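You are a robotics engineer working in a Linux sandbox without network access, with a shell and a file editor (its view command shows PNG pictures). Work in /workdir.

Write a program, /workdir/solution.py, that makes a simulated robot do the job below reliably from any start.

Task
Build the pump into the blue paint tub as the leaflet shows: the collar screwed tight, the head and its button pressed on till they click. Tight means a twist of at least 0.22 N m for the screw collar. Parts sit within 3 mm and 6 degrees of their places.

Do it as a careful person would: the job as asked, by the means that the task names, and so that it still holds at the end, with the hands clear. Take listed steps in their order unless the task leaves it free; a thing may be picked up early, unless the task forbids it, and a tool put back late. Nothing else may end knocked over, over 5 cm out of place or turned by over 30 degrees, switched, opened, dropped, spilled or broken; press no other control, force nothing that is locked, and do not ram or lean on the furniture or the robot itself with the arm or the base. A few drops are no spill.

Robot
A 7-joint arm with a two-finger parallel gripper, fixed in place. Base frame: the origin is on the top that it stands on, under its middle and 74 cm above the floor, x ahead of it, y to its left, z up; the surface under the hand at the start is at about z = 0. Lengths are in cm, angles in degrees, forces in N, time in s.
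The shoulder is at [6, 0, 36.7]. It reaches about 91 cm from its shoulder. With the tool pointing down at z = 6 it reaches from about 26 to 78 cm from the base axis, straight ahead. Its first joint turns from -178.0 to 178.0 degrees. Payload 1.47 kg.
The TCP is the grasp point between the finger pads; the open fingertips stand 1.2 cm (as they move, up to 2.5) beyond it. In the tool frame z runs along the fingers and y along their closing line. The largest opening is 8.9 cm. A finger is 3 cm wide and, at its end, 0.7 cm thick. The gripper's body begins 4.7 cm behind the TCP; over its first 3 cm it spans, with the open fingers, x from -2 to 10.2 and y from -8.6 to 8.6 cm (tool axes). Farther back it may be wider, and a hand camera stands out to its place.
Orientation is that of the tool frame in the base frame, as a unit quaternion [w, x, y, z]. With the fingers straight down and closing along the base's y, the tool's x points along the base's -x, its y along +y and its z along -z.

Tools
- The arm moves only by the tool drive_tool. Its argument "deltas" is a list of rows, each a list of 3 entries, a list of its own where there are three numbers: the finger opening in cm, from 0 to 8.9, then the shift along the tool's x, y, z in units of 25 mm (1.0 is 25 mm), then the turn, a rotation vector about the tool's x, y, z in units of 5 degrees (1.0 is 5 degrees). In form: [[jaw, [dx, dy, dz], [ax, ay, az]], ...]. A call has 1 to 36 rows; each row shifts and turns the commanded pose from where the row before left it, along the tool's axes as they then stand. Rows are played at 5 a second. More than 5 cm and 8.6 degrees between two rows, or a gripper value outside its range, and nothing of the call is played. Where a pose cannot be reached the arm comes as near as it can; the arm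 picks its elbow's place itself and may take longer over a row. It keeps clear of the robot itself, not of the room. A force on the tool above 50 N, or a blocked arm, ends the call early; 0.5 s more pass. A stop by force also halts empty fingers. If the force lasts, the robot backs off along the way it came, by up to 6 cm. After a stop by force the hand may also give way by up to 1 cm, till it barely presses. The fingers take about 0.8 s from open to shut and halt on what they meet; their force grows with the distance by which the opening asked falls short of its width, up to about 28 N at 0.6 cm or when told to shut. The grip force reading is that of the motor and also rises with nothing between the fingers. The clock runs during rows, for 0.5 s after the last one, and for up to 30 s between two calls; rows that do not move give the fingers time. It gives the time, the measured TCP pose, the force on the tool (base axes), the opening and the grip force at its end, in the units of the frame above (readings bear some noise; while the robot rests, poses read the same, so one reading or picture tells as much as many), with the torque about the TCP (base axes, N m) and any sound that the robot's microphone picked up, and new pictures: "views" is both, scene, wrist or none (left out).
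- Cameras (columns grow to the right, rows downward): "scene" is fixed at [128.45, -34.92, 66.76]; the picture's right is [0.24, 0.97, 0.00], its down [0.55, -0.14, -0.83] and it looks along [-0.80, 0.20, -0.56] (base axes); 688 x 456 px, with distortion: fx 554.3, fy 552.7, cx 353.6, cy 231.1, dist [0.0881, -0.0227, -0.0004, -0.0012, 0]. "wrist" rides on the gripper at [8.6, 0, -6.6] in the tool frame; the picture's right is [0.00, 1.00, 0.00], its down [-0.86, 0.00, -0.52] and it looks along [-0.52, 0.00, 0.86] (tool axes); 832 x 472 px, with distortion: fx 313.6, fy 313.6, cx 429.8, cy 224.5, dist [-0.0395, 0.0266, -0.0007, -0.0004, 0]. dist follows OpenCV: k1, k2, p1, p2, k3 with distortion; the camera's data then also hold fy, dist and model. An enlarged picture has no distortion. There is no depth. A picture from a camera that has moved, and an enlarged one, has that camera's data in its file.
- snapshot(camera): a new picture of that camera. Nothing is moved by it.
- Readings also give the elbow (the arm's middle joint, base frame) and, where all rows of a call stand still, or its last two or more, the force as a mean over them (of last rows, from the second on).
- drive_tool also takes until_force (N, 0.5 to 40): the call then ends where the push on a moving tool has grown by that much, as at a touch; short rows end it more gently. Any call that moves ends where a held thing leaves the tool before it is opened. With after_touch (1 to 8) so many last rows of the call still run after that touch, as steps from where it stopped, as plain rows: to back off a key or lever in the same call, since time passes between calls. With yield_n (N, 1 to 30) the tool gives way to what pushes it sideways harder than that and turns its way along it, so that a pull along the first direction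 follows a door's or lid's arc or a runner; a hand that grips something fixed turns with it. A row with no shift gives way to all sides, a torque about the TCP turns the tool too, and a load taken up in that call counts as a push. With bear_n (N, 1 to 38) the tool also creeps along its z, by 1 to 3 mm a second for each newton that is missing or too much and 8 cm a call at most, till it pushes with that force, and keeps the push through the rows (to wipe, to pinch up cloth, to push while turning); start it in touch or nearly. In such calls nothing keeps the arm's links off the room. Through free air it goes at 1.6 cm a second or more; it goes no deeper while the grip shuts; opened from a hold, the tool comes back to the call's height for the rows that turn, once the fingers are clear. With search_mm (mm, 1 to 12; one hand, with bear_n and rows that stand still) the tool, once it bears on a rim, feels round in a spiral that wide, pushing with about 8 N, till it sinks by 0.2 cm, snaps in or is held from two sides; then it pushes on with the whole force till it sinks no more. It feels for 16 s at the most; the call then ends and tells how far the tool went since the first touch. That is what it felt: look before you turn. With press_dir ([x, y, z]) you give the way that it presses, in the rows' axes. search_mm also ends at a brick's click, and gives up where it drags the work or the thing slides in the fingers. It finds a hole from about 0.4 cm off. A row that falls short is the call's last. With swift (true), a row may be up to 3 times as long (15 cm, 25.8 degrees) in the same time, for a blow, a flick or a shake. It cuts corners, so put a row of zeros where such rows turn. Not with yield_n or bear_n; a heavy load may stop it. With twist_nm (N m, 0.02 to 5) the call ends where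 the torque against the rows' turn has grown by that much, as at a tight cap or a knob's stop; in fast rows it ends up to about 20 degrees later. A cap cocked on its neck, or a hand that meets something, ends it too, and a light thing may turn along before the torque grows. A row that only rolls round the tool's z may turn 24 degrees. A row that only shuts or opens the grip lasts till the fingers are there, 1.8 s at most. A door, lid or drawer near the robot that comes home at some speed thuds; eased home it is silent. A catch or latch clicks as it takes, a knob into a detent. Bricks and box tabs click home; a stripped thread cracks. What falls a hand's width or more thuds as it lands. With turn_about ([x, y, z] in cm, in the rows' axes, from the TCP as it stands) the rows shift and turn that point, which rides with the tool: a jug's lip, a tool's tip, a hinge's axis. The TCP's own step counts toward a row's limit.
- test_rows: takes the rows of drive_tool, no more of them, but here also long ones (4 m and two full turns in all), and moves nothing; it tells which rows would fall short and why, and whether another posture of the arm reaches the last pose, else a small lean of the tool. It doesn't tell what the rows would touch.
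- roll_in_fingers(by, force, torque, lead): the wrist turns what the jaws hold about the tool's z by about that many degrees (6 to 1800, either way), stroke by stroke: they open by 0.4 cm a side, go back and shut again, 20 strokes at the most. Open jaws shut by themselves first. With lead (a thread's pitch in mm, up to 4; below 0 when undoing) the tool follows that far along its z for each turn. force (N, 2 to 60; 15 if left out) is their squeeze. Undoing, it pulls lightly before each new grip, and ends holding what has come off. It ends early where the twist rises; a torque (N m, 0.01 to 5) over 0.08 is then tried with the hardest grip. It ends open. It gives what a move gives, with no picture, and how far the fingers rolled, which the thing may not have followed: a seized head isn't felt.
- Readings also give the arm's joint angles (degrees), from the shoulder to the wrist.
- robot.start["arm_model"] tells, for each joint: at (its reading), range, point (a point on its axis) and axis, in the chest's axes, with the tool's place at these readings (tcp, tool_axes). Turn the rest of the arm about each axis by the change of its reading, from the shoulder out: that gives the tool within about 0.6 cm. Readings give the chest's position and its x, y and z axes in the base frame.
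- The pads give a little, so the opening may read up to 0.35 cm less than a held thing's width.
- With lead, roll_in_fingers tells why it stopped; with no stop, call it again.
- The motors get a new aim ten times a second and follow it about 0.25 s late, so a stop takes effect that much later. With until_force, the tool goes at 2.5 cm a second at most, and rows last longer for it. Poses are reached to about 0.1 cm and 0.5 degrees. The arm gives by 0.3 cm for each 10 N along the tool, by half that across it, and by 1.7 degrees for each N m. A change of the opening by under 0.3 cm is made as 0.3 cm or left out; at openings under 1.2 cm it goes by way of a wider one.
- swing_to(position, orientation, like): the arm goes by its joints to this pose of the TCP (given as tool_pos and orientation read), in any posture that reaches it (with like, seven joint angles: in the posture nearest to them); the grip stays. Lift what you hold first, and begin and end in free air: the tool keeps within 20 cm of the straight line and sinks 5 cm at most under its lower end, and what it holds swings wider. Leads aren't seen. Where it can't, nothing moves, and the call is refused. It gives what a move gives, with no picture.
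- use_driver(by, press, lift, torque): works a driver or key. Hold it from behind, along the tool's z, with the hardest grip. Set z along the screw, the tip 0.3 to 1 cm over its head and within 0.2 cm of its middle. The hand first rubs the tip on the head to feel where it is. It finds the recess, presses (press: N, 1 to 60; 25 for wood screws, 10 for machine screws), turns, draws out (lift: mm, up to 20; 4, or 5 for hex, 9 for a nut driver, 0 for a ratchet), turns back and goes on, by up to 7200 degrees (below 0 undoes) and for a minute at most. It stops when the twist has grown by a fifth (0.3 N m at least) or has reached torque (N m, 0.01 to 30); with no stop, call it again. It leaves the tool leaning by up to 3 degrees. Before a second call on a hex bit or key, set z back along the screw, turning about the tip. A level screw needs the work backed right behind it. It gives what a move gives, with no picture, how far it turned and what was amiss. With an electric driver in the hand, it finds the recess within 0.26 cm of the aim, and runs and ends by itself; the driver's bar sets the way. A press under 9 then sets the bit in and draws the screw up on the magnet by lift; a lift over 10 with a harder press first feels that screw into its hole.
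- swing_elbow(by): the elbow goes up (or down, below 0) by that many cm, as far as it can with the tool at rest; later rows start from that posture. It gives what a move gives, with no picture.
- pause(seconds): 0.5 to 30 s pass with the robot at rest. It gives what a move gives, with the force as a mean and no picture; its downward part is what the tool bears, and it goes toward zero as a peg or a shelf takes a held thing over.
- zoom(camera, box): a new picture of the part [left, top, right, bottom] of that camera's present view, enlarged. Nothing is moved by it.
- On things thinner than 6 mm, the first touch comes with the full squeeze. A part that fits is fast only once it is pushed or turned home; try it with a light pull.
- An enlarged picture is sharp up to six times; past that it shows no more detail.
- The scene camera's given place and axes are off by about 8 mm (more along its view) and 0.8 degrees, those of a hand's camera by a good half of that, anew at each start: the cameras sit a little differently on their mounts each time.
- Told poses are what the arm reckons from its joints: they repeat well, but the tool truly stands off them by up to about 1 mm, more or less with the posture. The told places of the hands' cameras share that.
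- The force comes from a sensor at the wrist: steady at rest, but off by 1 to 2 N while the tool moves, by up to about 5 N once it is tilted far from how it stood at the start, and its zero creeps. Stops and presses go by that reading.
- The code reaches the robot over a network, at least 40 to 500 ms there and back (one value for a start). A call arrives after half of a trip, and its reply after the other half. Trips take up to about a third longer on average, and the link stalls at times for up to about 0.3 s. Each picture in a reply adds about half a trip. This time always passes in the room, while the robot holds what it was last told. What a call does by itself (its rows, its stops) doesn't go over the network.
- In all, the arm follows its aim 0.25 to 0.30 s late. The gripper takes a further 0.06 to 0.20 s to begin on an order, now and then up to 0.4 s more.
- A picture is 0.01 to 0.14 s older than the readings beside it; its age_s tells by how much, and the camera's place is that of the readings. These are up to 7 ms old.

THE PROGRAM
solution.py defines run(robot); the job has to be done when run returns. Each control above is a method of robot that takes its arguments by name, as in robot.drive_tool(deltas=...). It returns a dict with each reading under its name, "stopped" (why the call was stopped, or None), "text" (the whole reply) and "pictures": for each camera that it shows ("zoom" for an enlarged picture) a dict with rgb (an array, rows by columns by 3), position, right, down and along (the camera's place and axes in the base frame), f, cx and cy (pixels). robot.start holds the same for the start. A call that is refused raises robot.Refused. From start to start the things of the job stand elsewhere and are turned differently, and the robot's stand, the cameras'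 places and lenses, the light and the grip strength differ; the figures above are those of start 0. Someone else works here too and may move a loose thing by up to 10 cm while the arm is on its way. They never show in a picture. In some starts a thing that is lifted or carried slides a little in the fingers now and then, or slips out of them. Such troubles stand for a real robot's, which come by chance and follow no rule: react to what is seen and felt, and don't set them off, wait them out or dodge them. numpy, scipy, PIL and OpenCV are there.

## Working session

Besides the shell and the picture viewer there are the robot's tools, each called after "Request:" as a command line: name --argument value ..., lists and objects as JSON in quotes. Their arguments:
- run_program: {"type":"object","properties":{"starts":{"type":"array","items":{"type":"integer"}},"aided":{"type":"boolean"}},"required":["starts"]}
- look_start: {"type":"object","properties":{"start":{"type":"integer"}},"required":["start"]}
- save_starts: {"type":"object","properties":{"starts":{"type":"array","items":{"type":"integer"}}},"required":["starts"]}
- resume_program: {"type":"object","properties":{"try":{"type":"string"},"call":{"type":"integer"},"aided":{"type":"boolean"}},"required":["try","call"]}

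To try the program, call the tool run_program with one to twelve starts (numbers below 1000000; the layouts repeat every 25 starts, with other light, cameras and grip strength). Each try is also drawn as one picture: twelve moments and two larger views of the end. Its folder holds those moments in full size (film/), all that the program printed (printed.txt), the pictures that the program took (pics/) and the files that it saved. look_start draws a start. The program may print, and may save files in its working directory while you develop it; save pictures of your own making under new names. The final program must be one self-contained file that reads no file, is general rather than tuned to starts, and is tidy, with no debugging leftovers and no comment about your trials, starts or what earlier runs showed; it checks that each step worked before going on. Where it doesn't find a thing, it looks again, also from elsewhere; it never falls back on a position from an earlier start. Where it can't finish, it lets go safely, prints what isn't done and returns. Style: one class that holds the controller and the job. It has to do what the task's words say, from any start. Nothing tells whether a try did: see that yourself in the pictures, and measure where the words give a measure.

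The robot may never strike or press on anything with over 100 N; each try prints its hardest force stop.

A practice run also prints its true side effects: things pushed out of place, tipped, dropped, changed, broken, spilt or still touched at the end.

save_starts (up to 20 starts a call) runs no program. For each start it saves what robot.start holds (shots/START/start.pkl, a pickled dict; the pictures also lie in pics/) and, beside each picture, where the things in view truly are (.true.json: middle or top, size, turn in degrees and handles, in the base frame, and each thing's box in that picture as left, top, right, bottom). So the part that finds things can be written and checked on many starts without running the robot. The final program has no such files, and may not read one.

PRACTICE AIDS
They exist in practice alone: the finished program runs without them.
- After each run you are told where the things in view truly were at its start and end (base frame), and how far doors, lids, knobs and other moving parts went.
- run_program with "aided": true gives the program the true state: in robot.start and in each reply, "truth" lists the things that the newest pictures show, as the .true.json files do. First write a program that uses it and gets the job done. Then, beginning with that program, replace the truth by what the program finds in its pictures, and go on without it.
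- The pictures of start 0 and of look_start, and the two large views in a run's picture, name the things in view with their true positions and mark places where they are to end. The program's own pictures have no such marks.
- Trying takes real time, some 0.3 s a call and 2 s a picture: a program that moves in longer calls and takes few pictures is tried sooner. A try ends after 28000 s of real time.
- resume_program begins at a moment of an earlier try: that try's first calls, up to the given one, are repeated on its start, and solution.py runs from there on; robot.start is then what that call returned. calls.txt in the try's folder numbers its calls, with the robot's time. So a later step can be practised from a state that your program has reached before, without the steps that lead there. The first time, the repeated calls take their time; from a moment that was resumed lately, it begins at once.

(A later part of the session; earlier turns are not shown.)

```bash
cd /workdir/dev; cat p6_plan.py p7_look.py
```

```text
    # Planning grips

    @staticmethod
    def pad_places(name, lean, limits):
        """For a lean of the tool on a part: places of the tool in the part's frame, and how well each grips."""
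        width, (bottom, top) = GRIPS[name][:2]
        tip, turn = fingertip(width), hand_frame(0, lean)[:3, :3]
        out, up = np.meshgrid(np.arange(-1.5, 1.51, 0.1), np.arange(bottom - 1.5, top + 1.5, 0.05))
        places = np.c_[out.ravel(), 0 * out.ravel(), up.ravel()] - turn[:, 2] * (tip - 1)
        line = np.outer(np.linspace(bottom, top, 15), UP)
        x, _, z = np.moveaxis((line - places[:, None]) @ turn, 2, 0)
        inset = np.minimum(1.5 - abs(x), 1.85 - abs(z - tip + 2))
        contact = (np.clip(inset, 0, 0.5) / 0.5).mean(1) * (top - bottom)
        merit = contact / min(top - bottom, 2.2)
        merit = np.minimum(merit, 0.9 + 0.1 * merit) + 0.03 * inset.max(1).clip(0, 1.5)
        corners = places[:, None] + np.array([[-1.5, 0, tip], [1.5, 0, tip], [-1.5, 0, -2], [1.5, 0, -2]]) @ turn.T
        rim = np.stack([(np.array([side, 0, limits[1]]) - places) @ turn for side in np.linspace(-1.6, 1.6, 5)], 1)
        clear = ~np.any((abs(rim[..., 0]) < 1.5) & (rim[..., 2] < tip), 1) | (limits[1] > 50)
        good = (corners[..., 2].min(1) >= limits[0]) & clear & (merit > 0.2)
        merit += 0.01 * places[:, 2] * (1 if limits[1] < 50 else -1)
        return places[good], corners[good], merit[good]

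    def grips(self, name, limits, step):
        """Ways to grip a part where it lies: the tool in the part's frame, and a cost for each."""
        part, found, costs = self.things[name], [], []
        angles = np.arange(0, 360, step)
        if name == "head":
            angles = angles[abs(np.sin(np.radians(angles))) < 0.55]
        for lean in np.arange(-180, 180, 10):
            turns = [spin(angle) for angle in angles]
            turns = [turn for turn in turns if abs((part @ turn)[2, 1]) < 0.14 and (part @ turn @ hand_frame(0, lean))[2, 2] < -0.4]
            places, corners, merit = self.pad_places(name, lean, limits) if turns else ([], [], [])
            for turn in turns if len(places) else []:
                lowest = (corners @ (part @ turn)[2, :3]).min(1) + part[2, 3]
                options = [np.where(lowest > floor + 0.15, merit, -1) for floor in (0, PLATE, 2.2)]
                if name in ("barrel", "piston"):
                    ends = np.percentile(places[:, 2], [15, 40]), np.percentile(places[:, 2], [60, 85])
                    options += [np.where(places[:, 2] < end, options[0], -1) for end in ends[0]]
                    options += [np.where(places[:, 2] > end, options[0], -1) for end in ends[1]]
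                for best in {option.argmax() for option in options if option.max() > 0}:
                    found.append(turn @ hand_frame(0, lean, places[best]))
                    costs.append(3 * (1.1 - merit[best]) + (lean_of(part @ found[-1]) / 50 - 3.6) ** 2)
        return np.array(found).reshape(-1, 4, 4), np.array(costs)

    def rate(self, frames, opening, rise, skip=()):
        """For tool poses that are entered from rise above: the posture up there, and a cost (infinite if unfit)."""
        gap = np.min([self.hand_room(raised(frames, rise * k), opening, skip) for k in (0, 0.1, 0.25, 0.5, 1)], 0)
        cost = np.where(gap > 0.1, 0.25 / (gap.clip(0.1, 1.5)), np.inf)
        angles, free = np.zeros((len(frames), 7)), np.isfinite(cost)
        if free.any():
            below, strain = self.postures(frames[free])
            angles[free], more = self.postures(raised(frames[free], rise), below)
            clear = np.minimum(self.arm_room(below), self.arm_room(angles[free])) > 0.5
            cost[free] += np.where(clear, np.maximum(strain, more), np.inf)
        return angles, cost

    @staticmethod
    def repeats(frames, tried):
        """For each tool pose, how many of those tried before are turned much like it."""
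        return sum(np.linalg.norm(turn_between(frames, each), axis=1) < 25 for each in tried)

    @staticmethod
    def release_height(name, grip):
        """How high a part's origin is when it is let go: on its seat, or as near as the fingers can take it."""
        seat, rim, _ = LEVELS[name]
        tip = fingertip(GRIPS[name][0])
        return max(seat, rim + 0.25 - moved(grip, np.array([[1.5, 0, tip], [-1.5, 0, tip]]))[:, 2].min())

    def ways_in(self, name, grip):
        """For a grip on a part: tool poses that hold it over the tub, their postures and their costs."""
        height, hover = self.release_height(name, grip), LEVELS[name][2] + HOVER
        yaws = np.array([self.label]) if name == "head" else np.arange(0, 360, 15.0)
        frames = pose(self.things["tub"][:3, 3] * [1, 1, 0] + height * UP) @ spin(yaws) @ grip
        angles, cost = self.rate(frames, GRIPS[name][0] + SPREAD, hover - height)
        sight = unit((self.lens(self.cameras["scene"])[:3, 3] - frames[:, :3, 3]) * [1, 1, 0])
        _, across, behind = np.einsum("ni,nij->jn", -sight, frames[:, :3, :3])
        cost += 0.4 * abs(across) + 1.5 * np.maximum(behind - 0.3, 0) + np.maximum(-frames[:, 2, 0], 0)
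        cost += 0.5 * (self.hand_room(frames, 0, self.built) < 3)
        return raised(frames, hover - height), angles, cost + (lean_of(grip) / 70 - 2.57) ** 2 * (name != "barrel")

    def free_spots(self):
        """Three places on the table, within easy reach, that have the most room round them."""
        spots, reach = self.table, np.linalg.norm(self.table, axis=1)
        gaps = {name: self.distance(self.shape_of(name), spots + 2 * UP) for name in self.things if name != self.held}
        room = np.min([gap - 6 * (name in ("tub", "leaflet", "wall", "stand")) for name, gap in gaps.items()], 0)
        merit = np.minimum(room, 11) - (abs(reach - 49) / 14) ** 3 - np.maximum(abs(heading(spots)) - 80, 0)
        chosen = []
        for _ in range(3):
            chosen.append(spots[merit.argmax()])
            merit -= 10 * (np.linalg.norm(spots - chosen[-1], axis=1) < 6)
        return np.array(chosen)

    def ways_down(self, name, grip, spots):
        """For a grip on a part: tool poses over free spots that set it down as upright as may be, and so on."""
        yaws, tilts = grid(np.arange(0, 360, 30), np.arange(-40, 66, 5))
        parts = hand_frame(yaws, tilts) @ np.linalg.inv(grip)
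        astray = abs(lean_of(parts) - LOOKS[name][2][0])
        if name in ("ball", "spring", "sleeve"):
            astray = np.minimum(astray, 180 - astray) * (name != "ball")
        parts[:, :3, 3] -= moved(parts, self.middle(SHAPES[name])[0])[:, 0]
        parts = raised(parts, -np.array([self.lowest(name, part) for part in parts]))
        parts = (pose(spots)[:, None] @ parts).reshape(-1, 4, 4)
        frames = parts @ grip
        angles, cost = self.rate(raised(frames, 0.1), GRIPS[name][0] + SPREAD, RISE, [name])
        cost += np.where(self.part_room(name, raised(parts, 0.2)) > 1, 0, np.inf)
        if name == "barrel":
            again = parts @ hand_frame(0, 80, (1, 0, 11))
            again[:, :3, :3] = hand_frame(heading(parts[:, :3, 2]), 0)[:, :3, :3]
            again[:, 2, 3] = 3.5
            cost += self.rate(again, GRIPS[name][0] + SPREAD, RISE, [name])[1]
        return raised(frames, RISE), angles, cost + np.tile(astray, len(spots)) / 8

    def plan(self, name, direct, step=15, rolls=(0,)):
        """The best grip on a loose part in which it can go straight to the tub, or else to a free spot; if any.

        It is given as the part's pose, the tool's pose in its frame at the pick and once it is held, and the posture
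        over it. The grips tried lie step degrees apart, and lean sideways by the angles in rolls.
        """
        _, _, (lowest, highest), for_tub = GRIPS[name]
        ends = [pose()] + [pose(2 * self.middle(SHAPES[name])[0], (180, 0, 0))] * (name in ("spring", "sleeve"))
        spots, options, lying = None if direct else self.free_spots(), [], self.things[name]
        for end in ends:
            self.things[name] = lying @ end
            options += self.options(name, (for_tub if direct else lowest, highest), step, rolls, spots)
        self.things[name] = lying
        return min(options, key=lambda option: option[0])[1:] if options else None

    def in_the_way(self, name):
        """The loose neighbours of a part, nearest first, without which it could be gripped."""
        loose = [other for other in STEPS if other in self.things and other not in (*self.built, name)]
        gaps = {other: self.distance(self.shape_of(name), self.centre_of(other)) for other in loose}
        for other in sorted(loose, key=gaps.get)[:3]:
            frame = self.things.pop(other)
            freed = gaps[other] < 20 and (self.plan(name, True) or self.plan(name, False, *CRAMPED))
            self.things[other] = frame
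            if freed:
                yield other

    def options(self, name, limits, step, rolls, spots):
        """Grips that can be reached and then taken on to the tub, or to one of the spots; each with its cost first."""
        part, width = self.things[name], GRIPS[name][0]
        grips, cost = self.grips(name, limits, step)
        if not len(grips):
            return []
        pad = (fingertip(width) - 0.7) * UP
        picks = np.concatenate([grips @ pose(pad, (roll, 0, 0)) @ pose(-pad) for roll in rolls])
        angles, more = self.rate(part @ picks, width + SPREAD, RISE)
        cost = more + np.add.outer(np.abs(rolls) / 10, cost).ravel()
        cost += 1.5 * self.repeats(part @ picks, self.tried)
        options, onward = [], {}
        for index in np.argsort(cost)[:np.isfinite(cost).sum()]:
            grip = grips[index % len(grips)]
            kind = tuple((grip if name == "head" else grip[2]).ravel().round(2))
            if options and (cost[index] > min(option[0] for option in options) or len(onward) > 12):
                break
            if kind not in onward:
                onward[kind] = (self.ways_in(name, grip) if spots is None else self.ways_down(name, grip, spots))[2].min()
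            if np.isfinite(onward[kind]):
                options.append((cost[index] + onward[kind], part, picks[index], grip, angles[index]))
        return options

    # Looking

    def hand_shape(self):
        """The fingers and the gripper's body where they are now, as far as they hide things."""
        half = (GRIPS[self.held][0] if self.held else self.reading["gripper_width"]) / 2
        tip = fingertip(2 * half)
        finger = prism([(half, tip - 7), (half + 4.2, tip - 7), (half + 0.75, tip), (half, tip)], 1.55)
        return self.placed([finger, dict(finger, frame=spin(180)), slab(3.8, -6, 6, -24, -4.7)], self.tool)

    def zoom_on(self, camera, point, radius):
        """An enlarged picture of what lies within a radius of a point."""
        whole = self.cameras[camera]
        if camera == "wrist":
            whole = dict(whole, told=self.tool @ whole["told"])
        size = np.array(whole["rgb"].shape[1::-1])
        half = size * np.clip(radius * self.scale(whole, point) / size[1], 1 / 12, 1 / 2)
        centre = np.clip(self.project(whole, point), half, size - half)
        reply = self.robot.zoom(camera=camera, box=np.r_[centre - half, centre + half].round().astype(int).tolist())
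        return dict(self.view_of(camera, reply["pictures"]["zoom"]), hand=self.hand_shape())

    def look_at(self, point, radius, distance, slant=0, side=None, yaw=None, skip=()):
        """Takes the hand's camera to a distance from a point and gives its picture of it.

        As far as the arm and the room allow, it looks from slant off the vertical, from the heading side, and with
        the hand turned to yaw. Things other than those in skip are kept out of the line of sight.
        """
        mount = self.cameras["wrist"]["told"] @ self.mounts["wrist"]
        yaws, tilts = grid(np.arange(0, 360, 20), np.arange(-32, 77, 12))
        frames = hand_frame(yaws, tilts)
        outward = -frames[:, :3, :3] @ mount[:3, :3] @ unit(np.array([0, -0.27, 1]))
        eyes = point + distance * outward
        frames[:, :3, 3] = eyes - frames[:, :3, :3] @ mount[:3, 3]
        angles, cost = self.rate(frames, self.opening, 0)
        cost += ((np.degrees(np.arccos(outward[:, 2])) - slant) / 12) ** 2 + abs(angles - self.angles).max(1) / 150
        cost += 20 * self.blocked(self.screens(*skip, self.held), point, eyes)
        cost += np.where(self.hand_room(frames, self.opening) > 2.5, 0, np.inf)
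        cost += 0 if side is None else (wrapped(heading(outward) - side) / 30) ** 2
        cost += 0 if yaw is None else (wrapped(yaws - yaw) / 20) ** 2
        self.travel_to_best(frames, angles, cost)
        return self.zoom_on("wrist", point, radius)

    def sweep(self, around, radius, slant=0):
        """Pictures that between them show the table within a radius of a point, as far as the arm reaches."""
        x, y = grid(np.arange(-12, 97, 6.0), np.arange(-96, 97, 6.0))
        spots = np.c_[x, y, 0 * x + 1.5]
        free = self.room(spots[:, None], 0.0, (*STEPS, *RACKS)) > 1
        spots = spots[free & (abs(np.hypot(x, y) - 57) < 41) & (np.hypot(x - around[0], y - around[1]) < radius)]
        views = []
        for _ in range(14):
            apart = np.linalg.norm(spots[:, None] - spots, axis=2)
            crowd = (apart < 24).sum(1)
            if crowd.max(initial=0) < (3 if views else 1):
                break
            aim = (crowd - 0.02 * (apart * (apart < 24)).sum(1) / crowd).argmax()
            seen = apart[aim] < 9
            with contextlib.suppress(Setback):
                views.append(self.look_at(spots[aim], 22, 52, slant, skip=STEPS))
                eye = self.lens(views[-1])[:3, 3]
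                seen |= self.sees(views[-1], spots, 12) & ~self.blocked(self.screens(*STEPS, *RACKS), spots, eye)
            spots = spots[~seen]
        return views

    def find_tub(self):
        """Finds the tub and the leaflet roughly; where the arm hides them, it is drawn in and turned aside."""
        start, best = self.angles, 0.0
        for turn in (None, 0, 35, -35, 70, -70):
            if turn is not None:
                goal = np.r_[start[0] + turn, DRAWN_IN, start[6]]
                with contextlib.suppress(Setback):
                    self.travel(self.chain(goal[None])[0][0], goal)
            views = [self.zoom_on(camera, 0 * UP, 1000) for camera in ("scene", "wrist")[:1 if turn is None else 2]]
            known, self.things = self.things, {name: self.things[name] for name in ("stand", "column")}
            tubs, self.things = self.find("tub", views), known
            if tubs and tubs[0][0] > 0.6:
                score, leaflet = self.find_leaflet(views, tubs[0][1], [(60, 4, 180, 10), (4, 1.5, 9, 3), (1.5, 0.5, 3, 1)])
                if score > best:
                    best = score
                    self.things.update(tub=tubs[0][1], leaflet=leaflet, wall=leaflet)
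                if score > 0.3:
                    break
        if "tub" not in self.things:
            raise Setback("the tub was not found")

    def tune_cameras(self):
        """Corrects the cameras' mounts, and the tub's place, by pictures of the tub from all round."""
        shape, tub = SHAPES["tub"], self.things["tub"]
        middle = tub[:3, 3] + 8 * UP
        views = [self.look_at(middle, 9, distance, slant, yaw=heading(middle) + turn, skip=["tub"])
                 for turn, slant, distance in ((-120, 0, 36), (-60, 25, 30), (0, 10, 40), (60, 25, 30), (120, 0, 36))]
        tub = self.fit(shape, tub, views, [3, 3, 0, 0, 0, 0], 4)
        for _ in range(2):
            tub = self.fit(shape, tub, views, [2, 2, 0.15, 0, 0, 0], 2, mount_play=[0.5] * 6)
        self.report("tuned", [self.support(shape, tub, [view]) for view in views])  # dev
        if min(self.support(shape, tub, [view]) for view in views) < 0.3:
            self.mounts["wrist"] = pose()
            raise Setback("the tub did not look the same from all sides")
        self.things["tub"] = tub
        scene = self.zoom_on("scene", middle, 12)
        for slack in (3, 0.5):
            self.fit(shape, tub, [scene], [0] * 6, slack, mount_play=[0.8, 0.8, 1.2, 0.6, 0.6, 0.6])

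    def survey(self):
        """Finds the tub and the leaflet, tunes the cameras, and maps the table."""
        self.find_tub()
        self.tune_cameras()
        self.overviews = self.sweep(self.things["tub"][:3, 3], 54)
        leaflet = self.find_leaflet(self.overviews, self.things["leaflet"], [(5, 1, 4, 2), (1, 0.25, 1.5, 0.5)])[1]
        self.things.update(leaflet=leaflet, wall=leaflet)
        for name in LOOKS:
            found = self.find(name, self.overviews) if name != "tub" else None
            if found and found[0][0] > 0.6:
                self.things[name] = found[0][1]
        self.table = self.bare_table()

    def bare_table(self):
        """Places all over the table, as far as the overviews show it, that are well inside its edges."""
        x, y = grid(np.arange(-12, 97, 2.5), np.arange(-96, 97, 2.5))
        spots, votes = np.c_[x, y, 0 * x], 0.0
        for view in self.overviews:
            shown = self.sees(view, spots) & ~self.blocked(self.screens(), spots, self.lens(view)[:3, 3])
            votes += shown * (self.sample(self.ground(view), self.project(view, spots[None]))[0] - 0.5)
        corners = [self.skin(piece, 8).reshape(-1, 3) for piece in self.screens("stand", "ball", "spring")]
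        hull = cv2.convexHull(np.vstack(corners)[:, :2].astype(np.float32))
        table = (votes > 0) | np.array([cv2.pointPolygonTest(hull, (x, y), False) > 0 for x, y, _ in spots])
        table = cv2.medianBlur(table.reshape(len(set(y)), -1).astype(np.uint8), 3)
        return spots[cv2.distanceTransform(table, cv2.DIST_L2, 5).ravel() * 2.5 > 12]

    def refresh(self, view, skip):
        """Brings the map up to date on the loose things that have come into a picture or have moved in it."""
        for name in LOOKS:
            if name in self.built or name in (skip, "ball"):
                continue
            known = name in self.things and self.sees(view, self.centre_of(name))
            if not known or self.support(SHAPES[name], self.things[name], [view], self.screens(name)) < 0.25:
                found = self.find(name, [view])
                if found and found[0][0] > (0.85 if known else 1.0):
                    self.things[name] = found[0][1]

    def searches(self, name):
        """Sets of pictures in which to seek a part: first where it was last, then ever farther afield."""
        tub = self.things["tub"][:3, 3]
        if name in self.things:
            self.lost[name] = self.centre_of(name)
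            self.things.pop(name)
        last = self.lost.get(name, tub) * [1, 1, 0]
        if name in self.lost:
            with contextlib.suppress(Setback):
                view = self.look_at(last, 15, 38, skip=STEPS)
                self.refresh(view, name)
                yield [view]
            yield self.sweep(last, 25)
        yield self.sweep(tub, 54, 20)
        yield self.sweep(tub, 90)

    def locate(self, name):
        """Finds a loose part and takes its pose from close by."""
        size = self.middle(SHAPES[name])[1]
        for views in self.searches(name):
            visited = []
            for score, guess in self.find(name, views):
                centre = self.centre_of(name, guess)
                if score < 0.45 or len(visited) > 3 or any(np.linalg.norm(centre - other) < 3 for other in visited):
                    continue
                visited.append(centre)
                with contextlib.suppress(Setback):
                    close = self.look_at(centre, size + 2.5, 20 + size, 32)
                    others = [view for view in views if self.sees(view, centre)]
                    found = [self.pin_down(name, frame, close, others) for _, frame in self.find(name, [close], [guess])[:3]]
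                    frame, shown = max(found, key=lambda each: each[1])
                    self.report(name, score, found, close)  # dev
                    if shown > 0.5 + 0.5 * self.doubt(name, frame, [close]):
                        self.things[name], self.sights = frame, [close, *others]
                        return
        raise Setback(f"the {name} was not found")

    def report(self, *what):  # dev
        pass  # dev
  # dev
    def measure(self, shape, frame, views, play, slack, screens, axes=np.eye(3)):
        """Fits a shape to those of the views that show it; gives its pose and the best view's support."""
        fitted = self.fit(shape, frame, views, play, slack, screens, axes)
        supports = [self.support(shape, fitted, [view], screens) for view in views]
        if len(views) > 1 and min(supports) < 0.3:
            options = [self.measure(shape, frame, [view], play, slack, screens, axes) for view in views]
            return max(options, key=lambda option: option[1])
        return fitted, max(supports)

    def shift_stack(self, shift):
        for name in self.built:
            self.things[name] = pose(shift * [1, 1, 0]) @ self.things[name]

    def measure_stack(self, views, slack):
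        """The shift of the tub, with what is built into it, from where the map has it; and the support for that."""
        shape = [piece for name in self.built if name not in IN_BORE for piece in self.shape_of(name)]
        frame, shown = self.measure(shape, pose(), views, [0.5, 0.5, 0, 0, 0, 0], slack, self.screens(*self.built))
        self.report("stack", frame, shown, views)  # dev
        return frame[:3, 3], shown

    def follow_tub(self):
        """Makes sure by the scene camera that the tub still stands where it did, and finds it anew if not."""
        tub = self.things["tub"][:3, 3]
        shift, shown = self.measure_stack([self.zoom_on("scene", tub + 10 * UP, 12)], 0.6)
        if shown > 0.3 and abs(shift).max() < 0.5:
            return
        for distance, radius, slant in ((45, 20, 0), (34, 11, 25), (52, 30, 15), (34, 11, 25)):
            view = self.look_at(self.things["tub"][:3, 3] + 9 * UP, radius, distance, slant, skip=[*STEPS, "tub"])
            shift, shown = self.measure_stack([view], 1.0)
            if shown > 0.45:
                self.shift_stack(shift)
                return
            stack = {name: self.things.pop(name) for name in self.built}
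            found = self.find("tub", [view])
            self.things.update(stack)
            if found and found[0][0] > 0.5:
                self.shift_stack(found[0][1][:3, 3] - self.things["tub"][:3, 3])
        raise Setback("the tub is not where it was")

    def label_heading(self):
        """The heading of the middle of the tub's label, from where its white meets the tub's blue."""
        tub, angles = self.things["tub"][:3, 3], np.arange(0, 360, 0.5)
        wall = tub + 7 * level(angles) + np.arange(4.5, 9.6, 0.5)[:, None, None] * UP
        covered = abs(wrapped(angles[:, None] - angles)) < LABEL_HALF
        votes, weights = np.zeros(len(angles)), np.zeros(len(angles))
        view = self.zoom_on("scene", tub + 7 * UP, 9)
        for looks in range(5):
            eye = self.lens(view)[:3, 3]
            hidden = self.blocked([*self.screens("tub"), *view["hand"]], wall.reshape(-1, 3), eye)
            weight = np.clip((unit(eye - wall) * level(angles)).sum(2) - 0.25, 0, 1) * self.scale(view, tub + 7 * UP)
            weight *= ~hidden.reshape(weight.shape) & self.sees(view, wall)
            votes += (weight * (1 - 2 * self.sample(self.likeness(view, "blue"), self.project(view, wall)))).sum(0)
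            weights += weight.sum(0)
            score = covered @ (votes / np.maximum(weights, 20))
            middle = heading(level(angles[score > score.max() - 0.5]).sum(0))
            if looks > 1 and score.max() - score[abs(wrapped(angles - middle)) > 4].max() > 4:
                return middle
            side = middle + (-1) ** looks * LABEL_HALF
            view = self.look_at(tub + 7 * UP + 4 * level(side), 9, 28, 50, side, skip=["tub"])
        raise Setback("the label's ends were not seen")

    def in_bore(self, name):
        """Looks down the barrel, whose bottom is black: the ball shows as a grey disc, the spring as a grey ring."""
        view = self.look_at(self.things["barrel"][:3, 3] * [1, 1, 0] + MOUTH * UP, 2.5, 18, skip=[*STEPS, "tub"])
        barrel, shown = self.measure(SHAPES["barrel"], self.things["barrel"], [view], [0.3, 0.3, 0.05, 0, 0, 0], 0.6,
                                     self.shape_of("tub"))

        def lightness(radii, height):
            rings = barrel[:3, 3] * [1, 1, 0] + np.multiply.outer(radii, level(np.arange(0, 360, 10.0))) + height * UP
            return np.median(self.sample(view["rgb"], self.project(view, rings)).mean(2))

        radii, height = IN_BORE[name]
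        share = lightness(radii, height) / lightness([1.7], MOUTH)
        self.report("bore", name, shown, share, view)  # dev
        return shown > 0.5 and 0.16 < share < 0.6

    def seated(self, name, height):
        """Looks whether a part sits on the tub's axis, upright and at a height; if so, notes its pose."""
        axis = self.things["barrel" if "barrel" in self.built else "tub"][:3, 3] * [1, 1, 0]
        frame = guess = pose(axis + (height + self.things["tub"][2, 3]) * UP) @ spin(self.label)
        if name in IN_BORE:
            there = self.in_bore(name)
        else:
            point = axis + (height + self.top_of(name) - 1) * UP
            views = [self.zoom_on("wrist", point, 5), self.zoom_on("scene", point, 7)]
            play = [0.2, 0.2, 0.3, 3, 3, 5 * (name == "head")]
            frame, shown = self.measure(SHAPES[name], guess, views, play, 0.4, self.screens(name))
            self.report("seated", name, frame, shown, views)  # dev
            off = frame[:3, 3] - guess[:3, 3]
            there = np.hypot(*off[:2]) < 0.45 and -0.4 < off[2] < 0.5 and lean_of(frame) < 7
            there = there and shown > 0.6 and self.coloured(name, frame, views) > 0.3
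        if there:
            self.things[name] = frame
        return there

    def in_place(self, name, heights):
        """Whether a part sits on the tub at one of some heights, as seen from here or else from two other sides."""
        for slant in (None, 35, 50):
            if slant:
                self.follow_tub()
                top = self.things["tub"][:3, 3] + (heights[0] + self.top_of(name)) * UP
                self.look_at(top, 5, 22, slant, skip=[*STEPS, "tub"])
            if any(self.seated(name, height) for height in heights):
                return True
        return False
```

```bash
cd /workdir/dev; cat p8_job.py; cat log.py drop.py
```

```text
    # Handling parts

    def pick(self, name, frame, pick, grip, angles):
        """Goes over a part, makes sure from there that it is still in its place, and lifts it."""
        self.things[name], width = frame, GRIPS[name][0]
        self.tried.append(frame @ pick)
        self.set_fingers(width + SPREAD)
        self.travel(raised(frame @ pick, RISE), angles)
        view = self.zoom_on("wrist", self.centre_of(name), self.middle(SHAPES[name])[1] + 1.5)
        frame, shown = self.pin_down(name, frame, view, self.sights)
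        self.report("pick", name, frame, view)  # dev
        if shown < 0.45 or np.linalg.norm(self.centre_of(name, frame) - self.centre_of(name)) > 0.8:
            raise Setback(f"the {name} is no longer where it was")
        self.things[name], target = frame, frame @ pick
        self.settle(raised(target, RISE))
        if self.glide(raised(target, 1.5), until_force=6) or self.settle(raised(target, 1.5)):
            raise Setback(f"the fingers met something over the {name}")
        if self.glide(target, until_force=5) and self.tool[2, 3] > target[2, 3] + 0.3:
            raise Setback(f"the fingers met something beside the {name}")
        self.set_fingers(0)
        if abs(self.reading["gripper_width"] - width + 0.12) > 0.4:
            raise Setback(f"the {name} is not between the fingers as it should be")
        self.held, self.width = name, self.reading["gripper_width"]
        self.hold = np.linalg.inv(self.tool) @ target @ np.linalg.inv(grip)
        self.glide(raised(self.tool, RISE), 6)

    def let_go(self, rise):
        self.held = None
        self.set_fingers(self.width + SPREAD)
        self.glide(raised(self.tool, rise), 6)

    def set_down(self):
        """Puts the held part on a free spot of the table."""
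        self.near_seat = False
        self.travel_to_best(*self.ways_down(self.held, np.linalg.inv(self.hold), self.free_spots()))
        self.glide(raised(self.tool, -RISE - 0.3), until_force=3)
        self.let_go(RISE)

    def seat_under(self, name):
        """The built part that takes this one, and the point of it to aim at."""
        under = {"barrel": "tub", "button": "head"}.get(name, "piston" if "piston" in self.built else "barrel")
        return under, moved(self.things[under], self.top_of(under) * UP)[0]

    def aim(self, name):
        """Measures the held part and what takes it in the same pictures; gives the point to aim at if both are seen."""
        under, point = self.seat_under(name)
        between = (point + self.centre_of(name)) / 2
        views = [self.zoom_on("wrist", between, 8 if name in ("barrel", "piston") else 4.5),
                 self.zoom_on("scene", between, 11 if name == "barrel" else 7)]
        shift, shown = self.measure_stack(views, 0.7)
        if shown < 0.3:
            return None
        self.shift_stack(shift)
        if under != "tub":
            play = [0.1, 0.1, 0.05, 3, 3, 0] if under == "piston" else [0.1, 0.1, 0.05, 1, 1, 0]
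            frame, shown = self.measure(SHAPES[under], self.things[under], views, play, 0.3, self.screens(under))
            self.things[under] = frame if shown > 0.3 else self.things[under]
        frame, shown = self.see_held(views)
        self.report("held", name, frame, shown, views)  # dev
        if shown < (0.3 if name == "ball" else 0.45):
            return None
        self.hold, self.things[name] = np.linalg.inv(self.tool) @ frame, frame
        return self.seat_under(name)[1]

    def see_held(self, views):
        """The held part's pose and its support; it may have slid or swung in the plane of the pads."""
        name, axes = self.held, self.tool[:3, :3]
        play = np.array([0.5, 0.05, 0.5, 1, 6, 1]) * (1 if name != "ball" else [1, 1, 1, 0, 0, 0])
        pad = (fingertip(GRIPS[name][0]) - 1) * UP
        best = self.things[name], 0.0
        for slack, swing in itertools.product((1.0, 2.2), (0, 10, -10, 22, -22)) if name != "ball" else [(1.0, 0)]:
            guess = self.tool @ pose(pad, (0, swing, 0)) @ pose(-pad) @ self.hold
            option = self.measure(SHAPES[name], guess, views, play, slack, self.screens(name), axes)
            best = max(best, option, key=lambda each: each[1])
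            if best[1] > 0.6:
                break
        return best

    def upright(self, name, place):
        """The tool pose that holds the part upright with its origin at a place."""
        part = self.tool @ self.hold
        part = pose(turn=unit(np.cross(part[:3, 2], UP)) * lean_of(part)) @ part
        if name == "head":
            part = spin(wrapped(self.label - heading(part[:3, 0]))) @ part
        part[:3, 3] = place
        return part @ np.linalg.inv(self.hold)

    def line_up(self, name):
        """Takes the held part upright over the tub; gives the place under it where it has to go down."""
        point, hover, tried = None, LEVELS[name][2] + HOVER, []
        for _ in range(4):
            if point is None:
                self.follow_tub()
                frames, angles, cost = self.ways_in(name, np.linalg.inv(self.hold))
                self.travel_to_best(frames, angles, cost + 3 * self.repeats(frames, tried))
                tried.append(self.tool)
                point = self.seat_under(name)[1]
            aside = np.cross(self.tool[:3, 1], UP) * 2.0 * (name != "barrel")
            self.settle(self.upright(name, point * [1, 1, 0] + aside + hover * UP))
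            point = self.aim(name)
            if point is not None and lean_of(self.things[name]) < 3:
                return point * [1, 1, 0]
        raise Setback(f"the {name} could not be lined up with the tub")

    def enter(self, name):
        """Lines the held part up by sight and lowers it by feel into the mouth of its place; tells if it went in."""
        place, top = self.line_up(name), LEVELS[name][2]
        self.settle(self.upright(name, place + (top + HOVER) * UP))
        entry = max(self.release_height(name, np.linalg.inv(self.hold)), top - 0.8)
        for offset in [0 * UP, *(0.22 * level(np.arange(0, 360, 90.0)))]:
            self.settle(self.upright(name, place + offset + (top + 0.4) * UP))
            self.tare()
            self.lower(self.upright(name, place + offset + entry * UP), 14)
            self.report("entry", name, offset)  # dev
            if self.clicked or self.things[name][2, 3] < entry + 0.3:
                return True
            self.ease_off()
        self.glide(raised(self.tool, HOVER + 1), 6)
        return False

    def put_in(self, name):
        """Takes the held part down into its place and lets it go."""
        self.near_seat = True
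        if not (self.enter(name) or self.enter(name)):
            raise Setback(f"the {name} did not go in")
        height, top = self.release_height(name, np.linalg.inv(self.hold)), LEVELS[name][2]
        guide = {"barrel": "tub", "piston": "barrel", "bush": "barrel", "collar": "barrel"}.get(name, name)
        place = self.things[guide][:3, 3] * [1, 1, 0]
        if name == "head":
            self.lower(self.upright(name, place + (FASTENED[name] - 0.6) * UP), HARDEST)
        elif height < top - 0.8:
            self.lower(self.upright(name, place + height * UP), 12)
        self.report("lowered", name, height)  # dev
        self.ease_off()
        if self.things[name][2, 3] > height + 0.5:
            raise Setback(f"the {name} stuck on its way down")
        self.let_go(max(5.0, top + 3 - height) if name != "barrel" else RISE)

    # Working by feel

    def tare(self):
        self.zero = np.array(self.note(self.robot.pause(seconds=0.5))["force"])

    def felt(self):
        return np.array(self.reading["force"]) - self.zero

    def nudge(self, shift, roll=0):
        """A small shift (base axes) and roll of the tool, and a rest for steady readings."""
        self.drive([[shift @ self.tool[:3, :3], roll * UP], STILL, STILL])

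    def lower(self, target, most):
        """Lowers the tool to a pose and tells whether it got there or something clicked.

        Where it meets something, it presses on in small steps up to the force most, and gives way sideways.
        """
        free = self.felt()[2] < 2
        for _ in range(60):
            before = self.tool[2, 3]
            if free:
                self.glide(target, until_force=4)
            else:
                self.nudge(self.felt() * [0.012, 0.012, 0] - 0.12 * UP)
                target = pose((self.tool[:3, 3] - target[:3, 3]) * [1, 1, 0]) @ target
                self.report("press")  # dev
            if self.clicked or self.tool[2, 3] < target[2, 3] + 0.15:
                return True
            if self.felt()[2] > most or not free and self.reading["stopped"]:
                break
            free = not free and self.felt()[2] < 1 and before - self.tool[2, 3] > 0.08
        return False

    def ease_off(self):
        for _ in range(5):
            if self.felt()[2] < 2:
                break
            self.nudge(self.felt() * [0.012, 0.012, 0.04])

    def over_stack(self, name, height, opening, yaws=np.arange(0, 360, 15.0)):
        """Takes the hand over a built part, with the wrist free to roll; gives the tool's pose at a height there."""
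        place = self.things[name][:3, 3] * [1, 1, 0] + height * UP
        frames = hand_frame(yaws, 0, place)
        angles, cost = self.rate(frames, opening, RISE, STEPS)
        self.set_fingers(opening)
        self.travel_to_best(raised(frames, RISE), angles, cost + (angles[:, 6] / 40) ** 2)
        target = frames[abs(wrapped(yaws - heading(self.tool[:3, 0]))).argmin()]
        self.settle(raised(target, RISE))
        return target

    def screw_collar(self):
        """Rolls the collar down its thread, stroke by stroke, and twists it tight where it stops."""
        opening, height = GRIPS["collar"][0] + 1.4, self.things["collar"][2, 3]
        target = raised(self.over_stack("collar", height + 3.3, opening), -height)
        if self.glide(raised(target, height), until_force=6):
            raise Setback("the fingers met something beside the collar")
        tight = False
        for _ in range(14):
            self.settle(raised(target, height))
            reply = self.note(self.robot.roll_in_fingers(by=120, force=15, torque=0.12, lead=10 * PITCH))
            self.report("rolled", reply)  # dev
            height = max(height - PITCH * reply["fingers rolled"] / 360, FASTENED["collar"] - 0.15)
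            if "twist" in str(reply["stopped"]) and height < FASTENED["collar"] + 0.5:
                self.settle(raised(target, height))
                tight = self.twist_tight()
                self.set_fingers(opening)
            if tight:
                break
        self.glide(raised(self.tool, RISE), 6)
        if not tight:
            raise Setback("the collar did not come tight")

    def twist_tight(self):
        """Twists the collar, bearing on it so that the tub stays put; tells whether it took the torque."""
        self.tare()
        slack, twist = self.reading["torque"][2], 0.0
        self.set_fingers(0)
        for _ in range(20):
            push = self.felt()[2]
            roll = 0 if push < 7 else 1 if twist > 0.1 else 3
            self.nudge(self.felt() * [0.008, 0.008, 0] - np.clip((12 - push) / 30, -0.1, 0.2) * UP, roll)
            twist = min(self.reading["torque"][2], self.note(self.robot.pause(seconds=0.5))["torque"][2]) - slack
            self.report("twist", twist, push)  # dev
            if twist > TIGHT:
                break
        self.ease_off()
        return twist > TIGHT

    def press_home(self, name):
        """Presses on the head or the button with the fingertips, ever harder, till it clicks."""
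        opening = 1.2 if name == "head" else 0.0
        target = self.over_stack(name, FASTENED[name] + self.top_of(name) + fingertip(opening), opening)
        self.settle(raised(target, 1.8))
        self.tare()
        self.lower(raised(target, -0.8), HARDEST)
        self.ease_off()
        self.glide(raised(target, RISE))
        if not self.clicked:
            raise Setback(f"the {name} did not click")

    def aim_spout(self):
        """Looks whether the spout stands over the middle of the label, and turns the head till it does."""
        for _ in range(4):
            self.follow_tub()
            self.label = self.label_heading()
            head = self.things["head"]
            view = self.look_at(self.centre_of("head"), 7, 24, skip=[*STEPS, "tub"])
            options = [self.measure(SHAPES["head"], head @ spin(turn), [view], [0.3, 0.3, 0.05, 1, 1, 8], 0.5,
                                    self.screens("head")) for turn in np.arange(0, 360, 12.0)]
            frame, shown = max(options, key=lambda option: option[1])
            off = wrapped(self.label - heading(frame[:3, 0]))
            self.report("spout", frame, shown, off, view)  # dev
            if shown < 0.5:
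                raise Setback("the spout was not seen")
            self.things["head"] = frame
            if abs(off) < 2.5:
                return
            width, (bottom, _) = GRIPS["head"][:2]
            target = self.over_stack("head", FASTENED["head"] + bottom + fingertip(width), width + SPREAD,
                                     heading(frame[:3, 0]) + np.array([0, 180]))
            if self.glide(target, until_force=6):
                raise Setback("the fingers met something beside the head")
            self.set_fingers(0)
            self.glide(self.tool @ spin(-np.clip(off, -60, 60)), twist_nm=0.4)
            self.set_fingers(width + SPREAD)
            self.glide(raised(self.tool, RISE), 6)
        raise Setback("the spout does not stay over the middle of the label")

    # The job

    def back_off(self):
        """After a setback: up from whatever is near, and no part left in the fingers."""
        for _ in range(3):
            with contextlib.suppress(Setback, self.robot.Refused):
                self.width = self.reading["gripper_width"]
                if self.held and self.width < 0.5:
                    self.lost[self.held] = self.things.pop(self.held)[:3, 3]
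                    self.held = None
                if not self.held and self.opening == 0:
                    self.set_fingers(self.width + SPREAD)
                if self.path_room(self.angles[None])[0] < 4:
                    self.glide(raised(self.tool, RISE + 2), 6, until_force=15)
                if self.held:
                    self.set_down()
                return

    def fetch(self, name):
        """Picks a part up in a grip in which it can go in; till there is one, moves it or a neighbour elsewhere."""
        for _ in range(6):
            self.locate(name)
            for direct, *fineness in ((True,), (False,), (True, *CRAMPED), (False, *CRAMPED)):
                grip = self.plan(name, direct, *fineness)
                if grip:
                    self.pick(name, *grip)
                    break
            else:
                direct = False
                self.pick_neighbour(name)
            if direct:
                return
            self.set_down()
        raise Setback(f"no grip on the {name} lets it go in")

    def pick_neighbour(self, name):
        """Picks up a loose part that keeps the fingers from another."""
        for other in self.in_the_way(name):
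            self.locate(other)
            grip = self.plan(other, False) or self.plan(other, False, *CRAMPED)
            if grip:
                self.pick(other, *grip)
                return
        raise Setback(f"the {name} can't be gripped where it lies")

    def build_in(self, name):
        """One attempt at a step of the leaflet."""
        self.follow_tub()
        loose = LEVELS[name][0]
        heights = np.arange(FASTENED.get(name, loose), loose + 0.1, 0.5)
        if not (self.near_seat and self.in_place(name, heights)):
            self.near_seat = self.clicked = False
            if name == "head":
                self.label = self.label_heading()
            if not self.held:
                self.fetch(name)
            self.put_in(name)
            if not self.in_place(name, heights if self.clicked else heights[::-1]):
                self.lost[name] = self.things.pop(name)[:3, 3]
                raise Setback(f"the {name} is not seen in its place")
        if name in FASTENED:
            if name == "collar":
                self.screw_collar()
            elif not self.clicked:
                self.press_home(name)
            if not self.in_place(name, [FASTENED[name]]):
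                raise Setback(f"the {name} is not seen all the way down")
        self.built.append(name)

    def persist(self, step, *arguments):
        """Does a step, with a new attempt after each setback; tells whether it came off."""
        for _ in range(ATTEMPTS):
            try:
                step(*arguments)
                return True
            except (Setback, self.robot.Refused) as setback:
                print(f"setback: {setback}")
                self.back_off()
        return False

    def build(self):
        """Does the whole job; gives what is not done."""
        if not self.persist(self.survey):
            return ["nothing is built in"]
        for name in STEPS:
            self.tried, self.near_seat, self.clicked = [], False, False
            if not self.persist(self.build_in, name):
                return [f"the {part} is not built in" for part in STEPS if part not in self.built]
        return [] if self.persist(self.aim_spout) else ["the spout is not over the middle of the label"]


def run(robot):
    undone = PumpBuilder(robot).build()
    print("Not done: " + "; ".join(undone) if undone else "The pump is built in.")
import sys; sys.path.insert(0,'/workdir/dev')
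from ov import *
import pump, traceback, builtins
OUT=None
def say(*a,**k):
    global OUT
    if OUT is None: OUT=open('log.txt','w')
    builtins.print(*a,**k,file=OUT); OUT.flush()
class Tap:
    def __init__(s,r,b): s.r=r; s.b=b; s.start=r.start; s.Refused=r.Refused
    def __getattr__(s,k):
        f=getattr(s.r,k)
        def g(**kw):
            s.b.before(k,kw)
            try: out=f(**kw)
            except s.r.Refused as e: say('   REFUSED',k,str(e)[:60],s.b.angles.round(),np.round(kw.get('like',0)),np.round(kw.get('position',0))); raise
            s.b.calls+=1; s.b.tr(out)
            if out.get('stopped') and ('until_force' not in kw or 'left' in out['stopped']): say('   STOPPED',k,out['stopped'],out['tool_pos'],out['force'])
            if out.get('heard'): say('   heard',out['heard'],k)
            return out
        return g
class Log(PumpBuilder):
    def __init__(s,robot):
        s.truth={}; s.calls=0; s.n=0; s.t0=time.time(); s.tr(robot.start); super().__init__(Tap(robot,s))
        pickle.dump({k:v for k,v in robot.start.items()},open('start.pkl','wb'))
        def pr(*a): say(s.stamp(),'!!',*a); builtins.print(s.stamp(),*a)
        pump.print=pr
    def before(s,k,kw): pass
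    def tr(s,r):
        for t in r.get('truth',[]) or []:
            if t['name'] in NAMES:
                n=NAMES[t['name']]
                if n in s.truth and n!=getattr(s,'now',None) and n not in getattr(s,'built',[])[1:] and np.linalg.norm(np.subtract(t['centre'],s.truth[n]['centre']))>1: say('   MOVED',n,s.truth[n]['centre'],t['centre'],s.truth[n]['yaw'],t['yaw'],s.calls)
                s.truth[n]=t
    def err(s,n,F):
        if n not in s.truth: return ''
        T=tpose(s.truth[n])
        if n=='head': T=pose(s.truth[n]['centre'],(0,0,s.truth[n]['yaw']-90))@pose(turn=(0,s.truth[n]['tilt'],0))@pose((-3.15,0,-1.8))
        d=s.centre_of(n,F)-s.centre_of(n,T)
        return 'err %s lean %.0f/%.0f'%(d,lean_of(F),s.truth[n]['tilt'])+(' yaw %.1f'%wrapped(heading(F[:3,0])-heading(T[:3,0])) if n not in STEPS and n!='tub' or n=='head' else '')
    def keep(s,tag,views,shapes):
        s.n+=1
        ims=[draw(s,v,shapes) for v in views] if tag!='survey' else []
        for k,im in enumerate(ims): cv2.imwrite('v%03d_%s_%d.jpg'%(s.n,tag,k),im)
        slim=[{k:(v[k] if k!='rgb' else None) for k in('camera','told','f','centre','hand','rgb')}|{'raw':v['raw']} for v in views]
        pickle.dump(dict(views=slim,things=dict(s.things),mounts=dict(s.mounts),truth=dict(s.truth),tool=s.tool,hold=s.hold,held=s.held,built=list(s.built),angles=s.angles,opening=s.opening,label=s.label,table=s.table,width=s.width,calls=s.calls),open('v%03d_%s.pkl'%(s.n,tag),'wb'))
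    def view_of(s,c,p): return dict(super().view_of(c,p),raw=p['rgb'])
    def stamp(s): return '[%d|%.0f|%.0f|v%d]'%(s.calls,s.reading['time_s'],time.time()-s.t0,s.n+1)
    def stack_shape(s): return [p for n in s.built if n not in IN_BORE for p in s.shape_of(n)]
    def report(s,k,*a):
        r=s.reading
        if k in STEPS:
            score,found,close=a; found=sorted(found,key=lambda x:-x[1])
            say(s.stamp(),'locate',k,'%.2f'%score,['%.2f@%.0f'%(x[1],lean_of(x[0])) for x in found],found[0][0][:3,3],s.err(k,found[0][0]))
            s.keep('loc_'+k,[close],[s.placed(SHAPES[k],found[0][0])])
        elif k=='pick':
            n,F,v=a; say(s.stamp(),'pick',n,'sup %.2f'%s.support(SHAPES[n],F,[v],s.screens(n)),'d %.2f'%np.linalg.norm(s.centre_of(n,F)-s.centre_of(n)),s.err(n,F),'tool lean %.0f'%(180-lean_of(s.tool))); s.keep('pick_'+n,[v],[s.placed(SHAPES[n],F)])
        elif k=='stack':
            say('   stack',[v['camera'] for v in a[2]],a[0][:2,3],'%.2f'%a[1],s.err('tub',a[0]@s.things['tub'])[:24])
            if a[1]<.4: s.keep('stack',a[2],[s.placed(s.stack_shape(),a[0])])
        elif k=='held':
            n,F,sh,V=a; u=s.seat_under(n)[0]; d=np.linalg.inv(s.tool)@F
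            say(s.stamp(),'held',n,'sup',['%.2f'%s.support(SHAPES[n],F,[v],s.screens(n)) for v in V],s.err(n,F),'slid',s.centre_of(n,d)-s.centre_of(n,s.hold),turn_between(s.hold,d).round(1),'|',u,s.err(u,s.things[u]))
            s.keep('held_'+n,V,[s.placed(SHAPES[n],F),s.stack_shape()])
        elif k=='entry': say('   entry',a[1][:2],'z %.2f'%s.things[a[0]][2,3],s.felt(),r['stopped'] and 'stop')
        elif k=='lowered': say('   lowered z %.2f want %.2f'%(s.things[a[0]][2,3],a[1]),s.felt(),r['stopped'] and 'stop')
        elif k=='seated':
            n,F,sh,V=a; say(s.stamp(),'seated',n,'%.2f/%.2f'%(sh,s.coloured(n,F,V)),F[:3,3]-s.things['tub'][:3,3]*[1,1,0],s.err(n,F)); s.keep('seat_'+n,V,[s.placed(SHAPES[n],F)])
        elif k=='bore': say(s.stamp(),'bore',a[0],'sup %.2f share %.2f'%a[1:3]); s.keep('bore_'+a[0],[a[3]],[])
        elif k=='spout': say(s.stamp(),'spout sup %.2f off %.1f'%a[1:3],s.err('head',a[0])); s.keep('spout',[a[3]],[s.placed(SHAPES['head'],a[0])])
        elif k=='rolled': say('   rolled',r.get('fingers rolled'),r.get('strokes'),(r['stopped'] or '')[:20],r['tool_pos'],s.angles[6])
        elif k=='twist': say('   tw %.2f/%.0f'%a,end='')
        elif k=='press': say(' %.2f/%.0f'%(s.tool[2,3],s.felt()[2]),end='')
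        elif k=='tuned': say(s.stamp(),'tuned',np.round(a[0],2))
        else: say('   ',k,*a)
    def survey(s):
        super().survey(); say(s.stamp(),'survey',len(s.overviews),'views; mounts',*[np.r_[m[:3,3],turn_between(pose(),m)] for m in s.mounts.values()])
        for n in ('tub','leaflet',*RACKS,*STEPS):
            if n not in s.things: say('   ',n,'MISSING')
            elif n in s.truth and (np.linalg.norm(s.centre_of(n)-s.centre_of(n,tpose(s.truth[n])))>.8 or n=='tub'): say('   ',n,s.err(n,s.things[n]))
        s.keep('survey',s.overviews,[])
    def label_heading(s):
        h=super().label_heading(); say(s.stamp(),'label %.1f'%h,'err %.1f'%wrapped(h-s.truth['tub']['yaw']+90) if s.truth else ''); return h
    def build_in(s,n):
        s.now=n; say(s.stamp(),'==',n); s.keep('begin_'+n,[],[]); super().build_in(n)
    def seated(s,n,h):
        ok=super().seated(n,h)
        if not ok: say('   NOT SEATED',h)
        return ok
    def travel_to_best(s,f,a,c):
        try: super().travel_to_best(f,a,c)
        except Setback as e:
            if 'no clear' in str(e):
                say(s.stamp(),'NOWAY finite',np.isfinite(c).sum(),'from',s.angles.round(),sys._getframe(1).f_code.co_name); s.keep('noway',[],[]); pickle.dump((f,a,c),open('v%03d_noway_goals.pkl'%s.n,'wb'))
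            raise
    def plan(s,n,direct,*a):
        t=time.time()
        if direct and not a: s.keep('plan_'+n,[],[])
        p=super().plan(n,direct,*a); say('   plan',n,'direct' if direct else 'REGRASP','cramped'*bool(a),*(('lean %.0f'%(180-lean_of(p[2])),p[2][:3,3]) if p else ['NONE']),'%.1fs'%(time.time()-t)); return p
def run(robot,cls=Log):
    b=cls(robot)
    try: left=b.build(); pump.print('DONE' if not left else left)
    except Exception: pump.print(traceback.format_exc())
def resumed(robot,path,cls=Log):
    d=os.path.dirname(path); st=pickle.load(open(d+'/start.pkl','rb'))
    class R:
        start=st; Refused=robot.Refused
        def __getattr__(s,k): return getattr(robot,k)
    b=cls(R()); D=pickle.load(open(path,'rb'))
    for k in('things','mounts','hold','held','built','truth','label','opening','width','table'): setattr(b,k,D[k])
    b.overviews=state(glob.glob(d+'/v*_survey.pkl')[0])[1]
    b.note(b.robot.pause(seconds=.5)); return b
from log import *
import zlib
class Drop(Log):
    """Forces drops: each listed part is let go once, at a random moment of its carry."""
    parts=('spring','piston','bush','collar','sleeve','head','button','barrel')
    def __init__(s,robot):
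        super().__init__(robot); s.rg=np.random.default_rng(zlib.crc32(repr(robot.start['joint angles']).encode())+SEED); s.todo={}
        for n in s.parts: s.todo[n]=s.rg.choice(['lift','swing','over'],p=[.25,.35,.4])
        s.swings=0
    def before(s,k,kw):
        if not s.held or s.held not in s.todo: s.swings=0; return
        how=s.todo[s.held]; s.swings+=k=='swing_to'
        if how=='lift' and k=='swing_to' or how=='swing' and (s.swings==2 or k=='pause' and s.swings) or how=='over' and k=='zoom' and s.swings and kw['camera']=='wrist':
            say(s.stamp(),'FORCED DROP',s.held,how,s.things[s.held][:3,3].round()); del s.todo[s.held]
            r=s.robot.r; z=[[0,0,0],[0,0,0]]
            r.drive_tool(deltas=[[min(8.9,s.width+2),*z]]*3); r.drive_tool(deltas=[[0,*z]]*3); s.calls+=2
SEED=0
def run(robot):
    import log; log.run(robot,Drop)
```

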